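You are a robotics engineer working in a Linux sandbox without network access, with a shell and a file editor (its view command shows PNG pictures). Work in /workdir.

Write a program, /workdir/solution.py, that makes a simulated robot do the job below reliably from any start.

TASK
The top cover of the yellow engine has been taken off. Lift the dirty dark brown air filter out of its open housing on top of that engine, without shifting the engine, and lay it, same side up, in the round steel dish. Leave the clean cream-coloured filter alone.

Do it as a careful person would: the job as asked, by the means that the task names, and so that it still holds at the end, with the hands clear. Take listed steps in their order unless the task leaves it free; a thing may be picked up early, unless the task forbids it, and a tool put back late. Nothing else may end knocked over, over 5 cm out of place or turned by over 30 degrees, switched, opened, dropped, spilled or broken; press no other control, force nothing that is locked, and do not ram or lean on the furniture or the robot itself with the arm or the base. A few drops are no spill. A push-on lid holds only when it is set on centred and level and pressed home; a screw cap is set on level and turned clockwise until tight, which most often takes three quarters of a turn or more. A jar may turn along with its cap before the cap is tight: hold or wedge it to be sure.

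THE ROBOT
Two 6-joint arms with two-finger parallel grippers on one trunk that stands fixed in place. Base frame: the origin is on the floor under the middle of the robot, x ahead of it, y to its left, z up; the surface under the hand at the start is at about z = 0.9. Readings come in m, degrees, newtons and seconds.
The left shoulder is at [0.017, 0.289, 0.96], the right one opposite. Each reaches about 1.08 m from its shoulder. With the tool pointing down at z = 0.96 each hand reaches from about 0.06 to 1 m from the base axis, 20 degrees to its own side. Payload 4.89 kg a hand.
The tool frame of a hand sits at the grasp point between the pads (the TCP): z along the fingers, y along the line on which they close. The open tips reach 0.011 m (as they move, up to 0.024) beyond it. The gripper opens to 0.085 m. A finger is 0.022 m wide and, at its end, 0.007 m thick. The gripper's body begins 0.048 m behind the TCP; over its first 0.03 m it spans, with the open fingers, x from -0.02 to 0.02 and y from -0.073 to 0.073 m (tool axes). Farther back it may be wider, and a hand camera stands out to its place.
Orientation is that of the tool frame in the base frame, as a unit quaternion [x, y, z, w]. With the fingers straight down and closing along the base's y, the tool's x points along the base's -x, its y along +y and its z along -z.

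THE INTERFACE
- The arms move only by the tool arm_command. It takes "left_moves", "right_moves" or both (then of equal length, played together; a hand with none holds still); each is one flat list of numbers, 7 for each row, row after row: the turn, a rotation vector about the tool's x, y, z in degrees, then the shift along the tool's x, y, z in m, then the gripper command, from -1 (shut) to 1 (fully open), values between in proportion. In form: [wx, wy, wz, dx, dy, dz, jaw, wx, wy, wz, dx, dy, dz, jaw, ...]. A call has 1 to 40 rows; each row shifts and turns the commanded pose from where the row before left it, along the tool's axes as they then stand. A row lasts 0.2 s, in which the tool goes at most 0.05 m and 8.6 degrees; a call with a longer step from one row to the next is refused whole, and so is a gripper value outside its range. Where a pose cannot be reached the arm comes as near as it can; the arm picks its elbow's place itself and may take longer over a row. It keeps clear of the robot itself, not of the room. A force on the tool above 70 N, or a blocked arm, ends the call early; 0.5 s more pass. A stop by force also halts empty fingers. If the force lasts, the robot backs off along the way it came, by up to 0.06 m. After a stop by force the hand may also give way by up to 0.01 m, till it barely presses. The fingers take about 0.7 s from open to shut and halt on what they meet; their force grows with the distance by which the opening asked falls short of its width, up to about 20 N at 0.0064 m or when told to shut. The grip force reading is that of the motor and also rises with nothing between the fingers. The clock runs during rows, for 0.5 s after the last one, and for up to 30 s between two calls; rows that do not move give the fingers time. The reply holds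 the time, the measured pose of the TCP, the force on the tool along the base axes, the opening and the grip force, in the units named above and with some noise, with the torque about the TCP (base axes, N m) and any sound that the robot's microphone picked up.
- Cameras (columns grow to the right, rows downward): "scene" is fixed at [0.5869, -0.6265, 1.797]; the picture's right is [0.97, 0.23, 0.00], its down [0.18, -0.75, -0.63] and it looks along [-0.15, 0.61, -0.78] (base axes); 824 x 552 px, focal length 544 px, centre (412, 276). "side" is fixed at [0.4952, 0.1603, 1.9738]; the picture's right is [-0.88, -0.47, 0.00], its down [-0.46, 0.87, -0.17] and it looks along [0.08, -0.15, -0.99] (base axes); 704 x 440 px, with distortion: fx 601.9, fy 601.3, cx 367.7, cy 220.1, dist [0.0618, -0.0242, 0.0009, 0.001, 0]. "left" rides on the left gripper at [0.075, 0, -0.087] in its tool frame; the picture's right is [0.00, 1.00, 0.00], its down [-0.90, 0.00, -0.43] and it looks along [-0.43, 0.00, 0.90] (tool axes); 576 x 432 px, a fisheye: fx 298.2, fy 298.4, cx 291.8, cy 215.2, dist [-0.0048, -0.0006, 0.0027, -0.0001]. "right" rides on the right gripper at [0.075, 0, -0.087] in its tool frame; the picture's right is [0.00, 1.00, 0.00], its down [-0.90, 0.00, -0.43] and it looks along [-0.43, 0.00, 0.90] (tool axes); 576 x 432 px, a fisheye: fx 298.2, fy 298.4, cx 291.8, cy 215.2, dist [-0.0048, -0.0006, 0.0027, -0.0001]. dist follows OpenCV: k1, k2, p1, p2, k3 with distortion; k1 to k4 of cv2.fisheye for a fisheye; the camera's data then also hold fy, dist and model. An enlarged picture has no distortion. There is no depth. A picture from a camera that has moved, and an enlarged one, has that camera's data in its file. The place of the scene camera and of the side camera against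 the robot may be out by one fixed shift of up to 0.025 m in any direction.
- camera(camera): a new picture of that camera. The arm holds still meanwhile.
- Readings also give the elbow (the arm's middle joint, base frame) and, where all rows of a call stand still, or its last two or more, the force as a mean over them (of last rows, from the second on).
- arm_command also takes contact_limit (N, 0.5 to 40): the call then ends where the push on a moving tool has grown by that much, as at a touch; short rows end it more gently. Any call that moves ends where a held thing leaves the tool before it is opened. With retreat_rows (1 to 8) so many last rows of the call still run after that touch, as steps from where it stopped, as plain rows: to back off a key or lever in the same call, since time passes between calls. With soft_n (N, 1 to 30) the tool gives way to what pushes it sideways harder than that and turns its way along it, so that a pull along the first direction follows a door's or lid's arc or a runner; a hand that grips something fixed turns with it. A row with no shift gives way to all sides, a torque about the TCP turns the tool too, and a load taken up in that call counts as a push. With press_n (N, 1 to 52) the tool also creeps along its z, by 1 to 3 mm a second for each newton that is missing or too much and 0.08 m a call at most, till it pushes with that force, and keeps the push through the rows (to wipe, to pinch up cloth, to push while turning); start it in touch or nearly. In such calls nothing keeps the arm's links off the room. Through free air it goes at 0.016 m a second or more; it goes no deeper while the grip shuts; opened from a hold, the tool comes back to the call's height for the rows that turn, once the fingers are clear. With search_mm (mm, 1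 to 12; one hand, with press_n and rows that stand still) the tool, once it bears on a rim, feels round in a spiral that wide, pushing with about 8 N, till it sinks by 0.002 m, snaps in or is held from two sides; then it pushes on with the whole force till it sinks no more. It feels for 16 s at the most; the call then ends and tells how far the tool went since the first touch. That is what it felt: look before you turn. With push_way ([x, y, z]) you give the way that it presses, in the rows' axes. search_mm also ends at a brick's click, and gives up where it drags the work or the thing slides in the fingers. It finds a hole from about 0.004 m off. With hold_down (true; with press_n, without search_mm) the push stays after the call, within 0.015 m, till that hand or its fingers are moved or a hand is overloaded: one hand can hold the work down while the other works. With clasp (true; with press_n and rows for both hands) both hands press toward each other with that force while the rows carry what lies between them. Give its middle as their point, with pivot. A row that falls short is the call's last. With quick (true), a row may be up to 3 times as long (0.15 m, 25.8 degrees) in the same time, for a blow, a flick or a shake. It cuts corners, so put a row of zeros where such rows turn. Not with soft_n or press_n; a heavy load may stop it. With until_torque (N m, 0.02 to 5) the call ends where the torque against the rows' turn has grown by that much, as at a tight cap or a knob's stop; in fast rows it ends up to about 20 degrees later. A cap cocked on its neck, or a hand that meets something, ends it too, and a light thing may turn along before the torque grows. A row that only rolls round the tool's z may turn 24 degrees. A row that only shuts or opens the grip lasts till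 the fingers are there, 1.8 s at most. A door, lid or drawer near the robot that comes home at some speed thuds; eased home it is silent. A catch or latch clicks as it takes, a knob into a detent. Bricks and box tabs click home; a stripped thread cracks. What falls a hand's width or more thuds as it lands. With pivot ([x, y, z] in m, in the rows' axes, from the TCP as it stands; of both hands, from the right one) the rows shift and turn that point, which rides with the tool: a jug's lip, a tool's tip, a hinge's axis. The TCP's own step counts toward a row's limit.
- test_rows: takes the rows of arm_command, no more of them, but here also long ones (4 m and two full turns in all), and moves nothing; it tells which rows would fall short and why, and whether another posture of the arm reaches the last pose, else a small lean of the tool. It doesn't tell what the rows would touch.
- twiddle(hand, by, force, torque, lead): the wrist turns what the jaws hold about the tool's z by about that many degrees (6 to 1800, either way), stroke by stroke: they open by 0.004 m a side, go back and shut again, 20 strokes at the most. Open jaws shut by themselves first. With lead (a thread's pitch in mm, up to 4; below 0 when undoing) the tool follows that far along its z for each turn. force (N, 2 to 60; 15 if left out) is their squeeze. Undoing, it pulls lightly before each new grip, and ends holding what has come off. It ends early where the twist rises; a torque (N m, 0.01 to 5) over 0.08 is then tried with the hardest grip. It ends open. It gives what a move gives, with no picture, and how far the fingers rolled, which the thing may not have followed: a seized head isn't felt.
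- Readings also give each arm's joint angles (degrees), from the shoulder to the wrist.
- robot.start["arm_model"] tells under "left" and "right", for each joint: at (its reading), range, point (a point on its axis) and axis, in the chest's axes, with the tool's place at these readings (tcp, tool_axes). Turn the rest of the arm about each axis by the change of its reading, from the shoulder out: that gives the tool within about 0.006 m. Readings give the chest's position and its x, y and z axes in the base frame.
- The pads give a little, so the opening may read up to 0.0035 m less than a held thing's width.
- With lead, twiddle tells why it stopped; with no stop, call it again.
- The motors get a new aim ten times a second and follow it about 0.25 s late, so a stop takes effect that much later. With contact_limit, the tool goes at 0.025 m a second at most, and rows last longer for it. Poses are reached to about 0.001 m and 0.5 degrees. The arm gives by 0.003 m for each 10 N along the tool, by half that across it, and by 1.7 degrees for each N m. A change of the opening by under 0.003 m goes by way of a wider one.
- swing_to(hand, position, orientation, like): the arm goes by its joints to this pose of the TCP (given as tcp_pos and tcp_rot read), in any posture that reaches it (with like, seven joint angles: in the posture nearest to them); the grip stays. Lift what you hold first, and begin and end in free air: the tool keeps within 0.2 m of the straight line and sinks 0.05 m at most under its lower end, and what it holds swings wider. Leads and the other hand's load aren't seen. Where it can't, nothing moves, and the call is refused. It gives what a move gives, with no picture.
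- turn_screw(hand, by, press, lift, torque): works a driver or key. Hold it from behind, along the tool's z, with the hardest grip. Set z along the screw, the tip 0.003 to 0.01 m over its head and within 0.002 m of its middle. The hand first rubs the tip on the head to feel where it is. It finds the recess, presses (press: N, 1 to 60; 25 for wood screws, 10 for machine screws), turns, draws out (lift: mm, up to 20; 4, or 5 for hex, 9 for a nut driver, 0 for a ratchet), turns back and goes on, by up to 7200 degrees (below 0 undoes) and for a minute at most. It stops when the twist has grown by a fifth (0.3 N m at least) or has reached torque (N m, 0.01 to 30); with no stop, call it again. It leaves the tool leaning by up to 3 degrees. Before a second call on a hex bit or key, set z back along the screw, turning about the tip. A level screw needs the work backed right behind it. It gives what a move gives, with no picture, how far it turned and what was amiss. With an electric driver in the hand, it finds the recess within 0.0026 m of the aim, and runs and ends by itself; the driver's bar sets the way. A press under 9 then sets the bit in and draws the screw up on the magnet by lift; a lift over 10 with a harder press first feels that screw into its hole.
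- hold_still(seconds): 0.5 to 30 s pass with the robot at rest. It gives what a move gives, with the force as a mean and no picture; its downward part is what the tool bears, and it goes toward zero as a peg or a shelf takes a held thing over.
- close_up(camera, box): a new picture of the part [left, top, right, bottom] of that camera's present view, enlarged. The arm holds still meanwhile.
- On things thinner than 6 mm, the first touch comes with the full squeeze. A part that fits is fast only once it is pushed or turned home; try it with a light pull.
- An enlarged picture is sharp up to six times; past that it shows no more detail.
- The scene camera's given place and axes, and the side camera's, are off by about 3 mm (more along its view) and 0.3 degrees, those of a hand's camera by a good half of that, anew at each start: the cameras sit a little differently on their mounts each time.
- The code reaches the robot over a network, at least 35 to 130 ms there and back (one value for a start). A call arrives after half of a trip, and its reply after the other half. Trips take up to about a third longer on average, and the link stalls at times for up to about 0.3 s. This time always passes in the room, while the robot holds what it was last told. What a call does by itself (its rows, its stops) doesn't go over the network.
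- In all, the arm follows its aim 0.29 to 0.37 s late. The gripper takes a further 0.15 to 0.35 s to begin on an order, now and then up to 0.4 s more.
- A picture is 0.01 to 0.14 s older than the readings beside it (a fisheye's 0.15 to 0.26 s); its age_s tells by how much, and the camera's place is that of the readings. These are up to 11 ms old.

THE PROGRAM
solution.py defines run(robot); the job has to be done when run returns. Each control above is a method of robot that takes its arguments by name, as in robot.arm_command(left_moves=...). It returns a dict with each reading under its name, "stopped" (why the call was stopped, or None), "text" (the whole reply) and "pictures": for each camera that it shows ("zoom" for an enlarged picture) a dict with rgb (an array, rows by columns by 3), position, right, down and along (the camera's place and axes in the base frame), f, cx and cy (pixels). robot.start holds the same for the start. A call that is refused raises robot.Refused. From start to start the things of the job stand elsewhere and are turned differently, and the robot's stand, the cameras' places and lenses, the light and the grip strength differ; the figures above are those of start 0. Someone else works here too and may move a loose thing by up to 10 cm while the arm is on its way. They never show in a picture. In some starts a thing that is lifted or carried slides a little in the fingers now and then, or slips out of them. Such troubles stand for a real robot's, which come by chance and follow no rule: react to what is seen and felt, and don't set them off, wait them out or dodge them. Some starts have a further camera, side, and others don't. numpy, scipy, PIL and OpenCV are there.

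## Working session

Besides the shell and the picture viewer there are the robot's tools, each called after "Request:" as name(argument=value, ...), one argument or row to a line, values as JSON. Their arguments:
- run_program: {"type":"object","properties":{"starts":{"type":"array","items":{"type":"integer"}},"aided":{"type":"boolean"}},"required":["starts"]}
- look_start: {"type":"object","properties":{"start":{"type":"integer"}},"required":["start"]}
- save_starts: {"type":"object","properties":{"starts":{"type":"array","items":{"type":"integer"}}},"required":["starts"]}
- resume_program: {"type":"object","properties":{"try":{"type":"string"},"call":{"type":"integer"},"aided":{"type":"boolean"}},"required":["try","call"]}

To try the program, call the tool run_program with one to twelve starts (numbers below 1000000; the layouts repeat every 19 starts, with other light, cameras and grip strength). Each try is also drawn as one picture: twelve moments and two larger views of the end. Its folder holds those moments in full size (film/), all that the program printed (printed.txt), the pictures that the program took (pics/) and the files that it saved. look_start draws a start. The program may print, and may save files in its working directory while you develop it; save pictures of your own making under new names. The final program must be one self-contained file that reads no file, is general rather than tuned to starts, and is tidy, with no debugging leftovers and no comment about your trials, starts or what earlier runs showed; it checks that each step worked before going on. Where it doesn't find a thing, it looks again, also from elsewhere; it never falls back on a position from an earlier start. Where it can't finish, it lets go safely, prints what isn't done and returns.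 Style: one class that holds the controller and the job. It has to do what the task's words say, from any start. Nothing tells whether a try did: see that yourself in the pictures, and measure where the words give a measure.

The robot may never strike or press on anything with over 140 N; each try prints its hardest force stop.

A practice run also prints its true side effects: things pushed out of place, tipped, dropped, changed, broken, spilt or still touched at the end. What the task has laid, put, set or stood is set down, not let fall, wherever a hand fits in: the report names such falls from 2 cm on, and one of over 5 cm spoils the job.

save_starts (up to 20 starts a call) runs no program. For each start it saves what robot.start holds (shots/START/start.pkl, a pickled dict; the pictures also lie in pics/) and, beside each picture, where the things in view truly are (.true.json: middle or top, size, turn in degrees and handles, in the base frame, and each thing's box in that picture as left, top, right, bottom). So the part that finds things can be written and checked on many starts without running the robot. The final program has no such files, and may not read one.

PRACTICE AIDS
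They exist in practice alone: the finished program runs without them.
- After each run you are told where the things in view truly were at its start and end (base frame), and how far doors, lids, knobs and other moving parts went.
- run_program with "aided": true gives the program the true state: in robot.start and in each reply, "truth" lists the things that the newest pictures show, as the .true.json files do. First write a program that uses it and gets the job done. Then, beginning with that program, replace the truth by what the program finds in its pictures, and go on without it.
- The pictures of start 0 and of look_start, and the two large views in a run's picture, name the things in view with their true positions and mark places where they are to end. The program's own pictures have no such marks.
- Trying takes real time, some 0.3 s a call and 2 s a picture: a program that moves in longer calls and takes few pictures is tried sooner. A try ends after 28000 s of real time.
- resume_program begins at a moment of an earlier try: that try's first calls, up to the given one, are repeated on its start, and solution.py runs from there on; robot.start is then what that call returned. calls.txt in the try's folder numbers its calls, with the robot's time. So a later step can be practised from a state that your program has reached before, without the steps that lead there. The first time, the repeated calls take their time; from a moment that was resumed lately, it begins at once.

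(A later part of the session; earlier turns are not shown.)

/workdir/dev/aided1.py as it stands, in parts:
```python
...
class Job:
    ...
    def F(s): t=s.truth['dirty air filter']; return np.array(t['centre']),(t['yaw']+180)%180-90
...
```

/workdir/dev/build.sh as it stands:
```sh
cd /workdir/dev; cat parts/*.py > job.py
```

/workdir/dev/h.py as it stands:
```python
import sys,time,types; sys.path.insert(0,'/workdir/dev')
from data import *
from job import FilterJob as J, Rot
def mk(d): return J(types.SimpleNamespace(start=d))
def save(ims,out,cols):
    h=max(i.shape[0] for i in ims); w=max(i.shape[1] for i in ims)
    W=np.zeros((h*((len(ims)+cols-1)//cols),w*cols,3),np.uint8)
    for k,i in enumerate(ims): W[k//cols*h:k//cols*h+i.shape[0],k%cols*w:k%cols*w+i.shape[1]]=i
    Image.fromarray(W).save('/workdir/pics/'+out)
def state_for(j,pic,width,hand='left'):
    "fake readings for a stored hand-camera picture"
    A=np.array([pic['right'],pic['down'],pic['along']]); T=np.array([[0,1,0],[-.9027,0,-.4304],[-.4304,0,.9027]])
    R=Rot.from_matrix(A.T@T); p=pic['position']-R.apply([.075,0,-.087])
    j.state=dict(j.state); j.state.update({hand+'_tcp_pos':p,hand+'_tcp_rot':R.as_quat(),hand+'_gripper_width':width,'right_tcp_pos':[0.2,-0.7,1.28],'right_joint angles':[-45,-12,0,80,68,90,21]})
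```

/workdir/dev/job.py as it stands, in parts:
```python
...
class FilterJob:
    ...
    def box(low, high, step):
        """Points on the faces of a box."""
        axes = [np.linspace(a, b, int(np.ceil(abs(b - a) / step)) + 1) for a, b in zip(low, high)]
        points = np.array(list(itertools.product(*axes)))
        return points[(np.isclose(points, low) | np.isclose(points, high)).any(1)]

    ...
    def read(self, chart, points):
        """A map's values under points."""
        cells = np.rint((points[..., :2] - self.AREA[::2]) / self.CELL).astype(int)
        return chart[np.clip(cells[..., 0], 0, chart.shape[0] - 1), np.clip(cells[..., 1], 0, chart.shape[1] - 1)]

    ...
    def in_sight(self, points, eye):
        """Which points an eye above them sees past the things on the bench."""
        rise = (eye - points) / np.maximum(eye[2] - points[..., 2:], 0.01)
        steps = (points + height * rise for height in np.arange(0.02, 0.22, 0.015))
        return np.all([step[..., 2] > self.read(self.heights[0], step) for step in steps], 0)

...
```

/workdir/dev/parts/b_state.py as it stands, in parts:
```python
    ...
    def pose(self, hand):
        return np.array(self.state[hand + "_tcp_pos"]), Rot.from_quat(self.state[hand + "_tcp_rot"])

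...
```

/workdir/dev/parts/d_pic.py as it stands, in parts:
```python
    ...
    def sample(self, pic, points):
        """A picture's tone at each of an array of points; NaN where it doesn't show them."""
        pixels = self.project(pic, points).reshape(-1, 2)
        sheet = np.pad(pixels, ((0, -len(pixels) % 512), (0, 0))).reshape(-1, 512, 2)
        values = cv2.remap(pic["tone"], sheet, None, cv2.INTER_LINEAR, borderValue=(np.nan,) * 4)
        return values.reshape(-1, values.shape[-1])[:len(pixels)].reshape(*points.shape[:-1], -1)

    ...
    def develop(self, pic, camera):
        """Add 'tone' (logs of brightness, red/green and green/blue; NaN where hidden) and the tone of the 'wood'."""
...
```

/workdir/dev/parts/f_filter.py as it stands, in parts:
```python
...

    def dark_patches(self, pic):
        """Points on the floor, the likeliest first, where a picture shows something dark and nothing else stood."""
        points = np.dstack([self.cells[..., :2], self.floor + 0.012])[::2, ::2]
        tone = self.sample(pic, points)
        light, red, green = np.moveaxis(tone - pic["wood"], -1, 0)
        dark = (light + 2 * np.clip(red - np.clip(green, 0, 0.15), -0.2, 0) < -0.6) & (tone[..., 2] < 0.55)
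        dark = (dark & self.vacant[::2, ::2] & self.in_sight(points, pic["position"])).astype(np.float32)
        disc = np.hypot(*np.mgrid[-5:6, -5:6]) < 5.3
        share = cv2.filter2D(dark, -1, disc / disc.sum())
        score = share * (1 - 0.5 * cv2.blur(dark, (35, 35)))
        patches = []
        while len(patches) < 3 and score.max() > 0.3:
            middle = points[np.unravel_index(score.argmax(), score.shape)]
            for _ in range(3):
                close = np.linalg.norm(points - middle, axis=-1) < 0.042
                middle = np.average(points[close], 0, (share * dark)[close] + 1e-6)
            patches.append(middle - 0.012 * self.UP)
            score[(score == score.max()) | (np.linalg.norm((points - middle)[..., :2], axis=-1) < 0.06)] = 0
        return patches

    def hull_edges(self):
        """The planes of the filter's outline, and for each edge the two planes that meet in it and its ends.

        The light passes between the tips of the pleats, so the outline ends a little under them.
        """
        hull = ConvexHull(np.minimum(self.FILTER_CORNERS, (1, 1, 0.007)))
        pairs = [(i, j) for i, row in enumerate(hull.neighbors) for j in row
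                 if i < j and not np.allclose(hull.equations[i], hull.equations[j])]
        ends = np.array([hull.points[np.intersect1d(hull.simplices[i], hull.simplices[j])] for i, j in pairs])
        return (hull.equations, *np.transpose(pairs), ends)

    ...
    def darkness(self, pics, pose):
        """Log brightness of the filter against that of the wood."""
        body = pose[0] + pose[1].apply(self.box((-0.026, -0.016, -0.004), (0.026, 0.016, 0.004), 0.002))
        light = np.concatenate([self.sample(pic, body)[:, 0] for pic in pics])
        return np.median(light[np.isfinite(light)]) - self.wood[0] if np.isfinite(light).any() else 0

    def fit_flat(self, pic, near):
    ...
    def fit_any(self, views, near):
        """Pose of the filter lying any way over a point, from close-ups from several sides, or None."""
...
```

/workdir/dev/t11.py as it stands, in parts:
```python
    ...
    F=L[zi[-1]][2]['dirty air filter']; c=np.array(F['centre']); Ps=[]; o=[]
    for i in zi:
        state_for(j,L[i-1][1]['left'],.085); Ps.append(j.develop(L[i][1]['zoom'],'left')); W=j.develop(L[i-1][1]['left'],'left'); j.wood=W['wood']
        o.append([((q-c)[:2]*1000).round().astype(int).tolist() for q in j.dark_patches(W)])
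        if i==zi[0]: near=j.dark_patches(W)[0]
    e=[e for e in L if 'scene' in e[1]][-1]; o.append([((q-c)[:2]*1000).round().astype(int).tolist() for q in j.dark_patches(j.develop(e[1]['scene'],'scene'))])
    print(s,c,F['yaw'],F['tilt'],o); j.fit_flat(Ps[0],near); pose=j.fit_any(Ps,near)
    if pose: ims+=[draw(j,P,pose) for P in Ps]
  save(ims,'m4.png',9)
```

View /workdir/pics/m5.png

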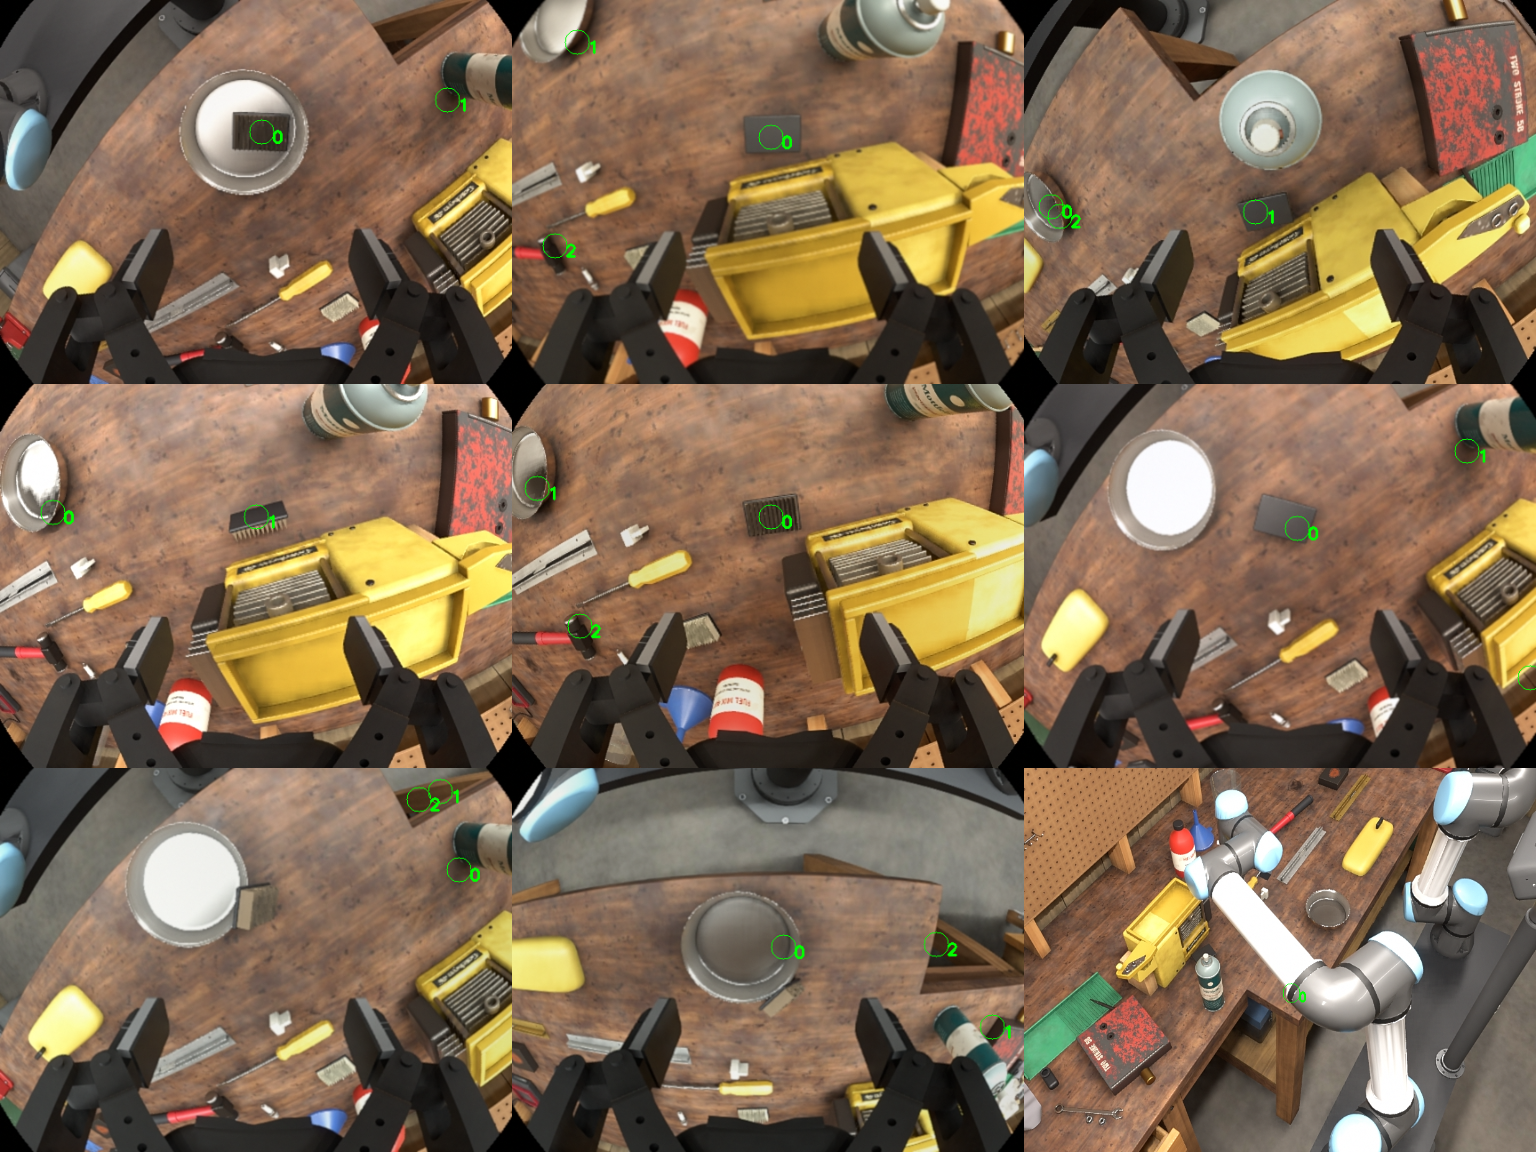

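```bash
cd /workdir/dev; python3 - <<'EOF'
p='parts/f_filter.py'; s=open(p).read()
a=s.index('    def dark_patches'); b=s.index('    def hull_edges')
s=s[:a]+'''    def dark_patches(self, pics):
        """Points on the floor, the likeliest first, where pictures show a dull dark thing and nothing else stood."""
        points = np.dstack([self.cells[..., :2], self.floor + 0.012])[::2, ::2]
        votes, views = np.zeros((2, *points.shape[:2]))
        for pic in pics:
            tone = self.sample(pic, points)
            light, red, green = np.moveaxis(tone - pic["wood"], -1, 0)
            dull = (np.minimum(red, red - green) < -0.1) & (light < 0.05) & (tone[..., 2] < 0.55)
            sight = pic["position"] - points
            weight = (sight[..., 2] / np.linalg.norm(sight, axis=-1)) ** 3 * np.isfinite(light)
            weight *= self.in_sight(points, pic["position"])
            votes += weight * np.maximum(dull * np.clip(0.6 - light, 0, 1), 0.7 * (light < -0.9))
            views += weight
        dark = votes / np.maximum(views, 0.4) * self.vacant[::2, ::2]
        disc = np.hypot(*np.mgrid[-5:6, -5:6]) < 5.3
        share = cv2.filter2D(dark, -1, disc / disc.sum())
        score = share * (1 - cv2.blur(dark, (31, 31)))
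        patches = []
        while len(patches) < 3 and score.max() > 0.22:
            middle = peak = points[np.unravel_index(score.argmax(), score.shape)]
            for _ in range(3):
                close = np.linalg.norm(points - middle, axis=-1) < 0.042
                middle = np.average(points[close], 0, (share * dark)[close] + 1e-6)
            patches.append(middle - 0.012 * self.UP)
            self.dbg.append(round(score.max(),2))
            score[np.linalg.norm((points - peak)[..., :2], axis=-1) < 0.065] = 0
        return patches

'''+s[b:]
s=s.replace('''        body = pose[0] + pose[1].apply(self.box((-0.026, -0.016, -0.004), (0.026, 0.016, 0.004), 0.002))
        light = np.concatenate([self.sample(pic, body)[:, 0] for pic in pics])
        return np.median(light[np.isfinite(light)]) - self.wood[0] if np.isfinite(light).any() else 0
''','''        body = pose[0] + pose[1].apply(self.box((-0.026, -0.016, -0.004), (0.026, 0.016, 0.004), 0.002))
        light = np.concatenate([self.sample(pic, body)[:, 0] for pic in pics])
        return np.percentile(light[np.isfinite(light)], 30) - self.wood[0] if np.isfinite(light).any() else 0
''')
open(p,'w').write(s)
s=open('t11.py').read()
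a=s.index('    for i in zi:'); b=s.index("    if pose:")
s=s[:a]+'''    Ws=[]
    for i in zi:
        state_for(j,L[i-1][1]['left'],.085); Ps.append(j.develop(L[i][1]['zoom'],'left')); W=j.develop(L[i-1][1]['left'],'left'); j.wood=W['wood']; Ws.append(W)
    for w in (Ws[:1],Ws[1:2],Ws):
        j.dbg=[]; q=j.dark_patches(w); o.append([(*((a-c)[:2]*1000).round().astype(int).tolist(),float(b)) for a,b in zip(q,j.dbg)])
    print(s,c,F['yaw'],F['tilt'],*o,sep='\\n      '); pose=j.fit_any(Ps,q[0]) if s in (14,18) else None
'''+s[b:]
open('t11.py','w').write(s)
EOF
sh build.sh; python3 t11.py | grep -v '^      [-0-9]' | grep -v '^      \[ \?0\.'
```

```text
8
      []
      []
      []
9
      []
      []
      []
11
      []
      []
      []
12
      []
      []
      []
13
      []
      []
      []
14
      []
      []
      []Traceback (most recent call last):
  File "/workdir/dev/t11.py", line 21, in <module>
    print(s,c,F['yaw'],F['tilt'],*o,sep='\n      '); pose=j.fit_any(Ps,q[0]) if s in (14,18) else None
                                                                       ~^^^
IndexError: list index out of range
```

```bash
cd /workdir/dev; sed -i 's/votes += weight \* np.maximum(/votes += weight * np.fmax(/' parts/f_filter.py; sed -i "s/print(s,c,F\['yaw'\],F\['tilt'\],\*o,sep='\\\\n      ')/print(s,F['tilt'],*o,sep=' | ')/" t11.py; sh build.sh; python3 t11.py
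```

```text
8 | 0 | [(7, 4, 0.57), (6, -12, 0.4), (-30, -52, 0.28)] | [(6, 8, 0.56), (4, -3, 0.42), (-30, -27, 0.34)] | [(2, 5, 0.54), (1, -10, 0.39), (-20, -3, 0.26)]
9 | 0 | [(1, 4, 0.74), (17, 304, 0.23)] | [(3, 10, 0.72), (17, 263, 0.23)] | [(-1, 5, 0.66), (-9, -1, 0.22)]
11 | 0 | [(4, -2, 0.69), (-183, -173, 0.43)] | [(5, 2, 0.47), (-40, 427, 0.47), (-199, -131, 0.34)] | [(6, -2, 0.68), (-38, 427, 0.43), (-183, -174, 0.29)]
12 | 180 | [(1, 2, 0.69)] | [(-1, 1, 0.78), (-174, 77, 0.35)] | [(0, 2, 0.74)]
13 | 180 | [(-8, -6, 0.7)] | [(-5, -15, 0.81), (2, 424, 0.38), (-245, -343, 0.33)] | [(-7, -6, 0.75), (2, 424, 0.38), (-244, -343, 0.32)]
14 | 101 | [(0, -5, 0.65), (-132, -291, 0.54)] | [(3, -9, 0.78), (-150, -288, 0.37), (-183, 77, 0.37)] | [(2, -4, 0.72), (-137, -294, 0.3), (-180, 76, 0.26)]
   any 0.57 pl nan dk -0.92 [0.651 0.091 0.925] [-92.   0. -81.]
   settle 0.54 pl 0.00 dk 0.00 [0.658 0.091 0.923] [ -93.    0. -101.]
15 | 180 | [(2, -3, 0.7), (-142, -231, 0.32)] | [(1, -5, 0.79), (-189, 104, 0.48), (-250, -256, 0.34)] | [(2, -3, 0.73), (-248, -267, 0.35), (-187, 324, 0.35)]
16 | 0 | [(-2, 10, 0.66), (-179, -332, 0.56)] | [(-7, 9, 0.53), (-189, -327, 0.33)] | [(-182, -341, 0.65), (-4, 7, 0.58), (77, -405, 0.27)]
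17 | 180 | [(7, 0, 0.68)] | [(1, 3, 0.76), (-36, 268, 0.23)] | [(3, 1, 0.73), (-83, -95, 0.27), (-115, 232, 0.26)]
18 | 59 | [(1, 3, 0.58), (0, 319, 0.5), (-2, 281, 0.34)] | [(-1, -5, 0.79), (-2, 300, 0.35), (-163, 99, 0.25)] | [(-3, -4, 0.56), (-1, 316, 0.35), (-63, -3, 0.28)]
   any 0.54 pl 0.27 dk -0.57 [ 0.508 -0.058  0.933] [48. 57. -1.]
```

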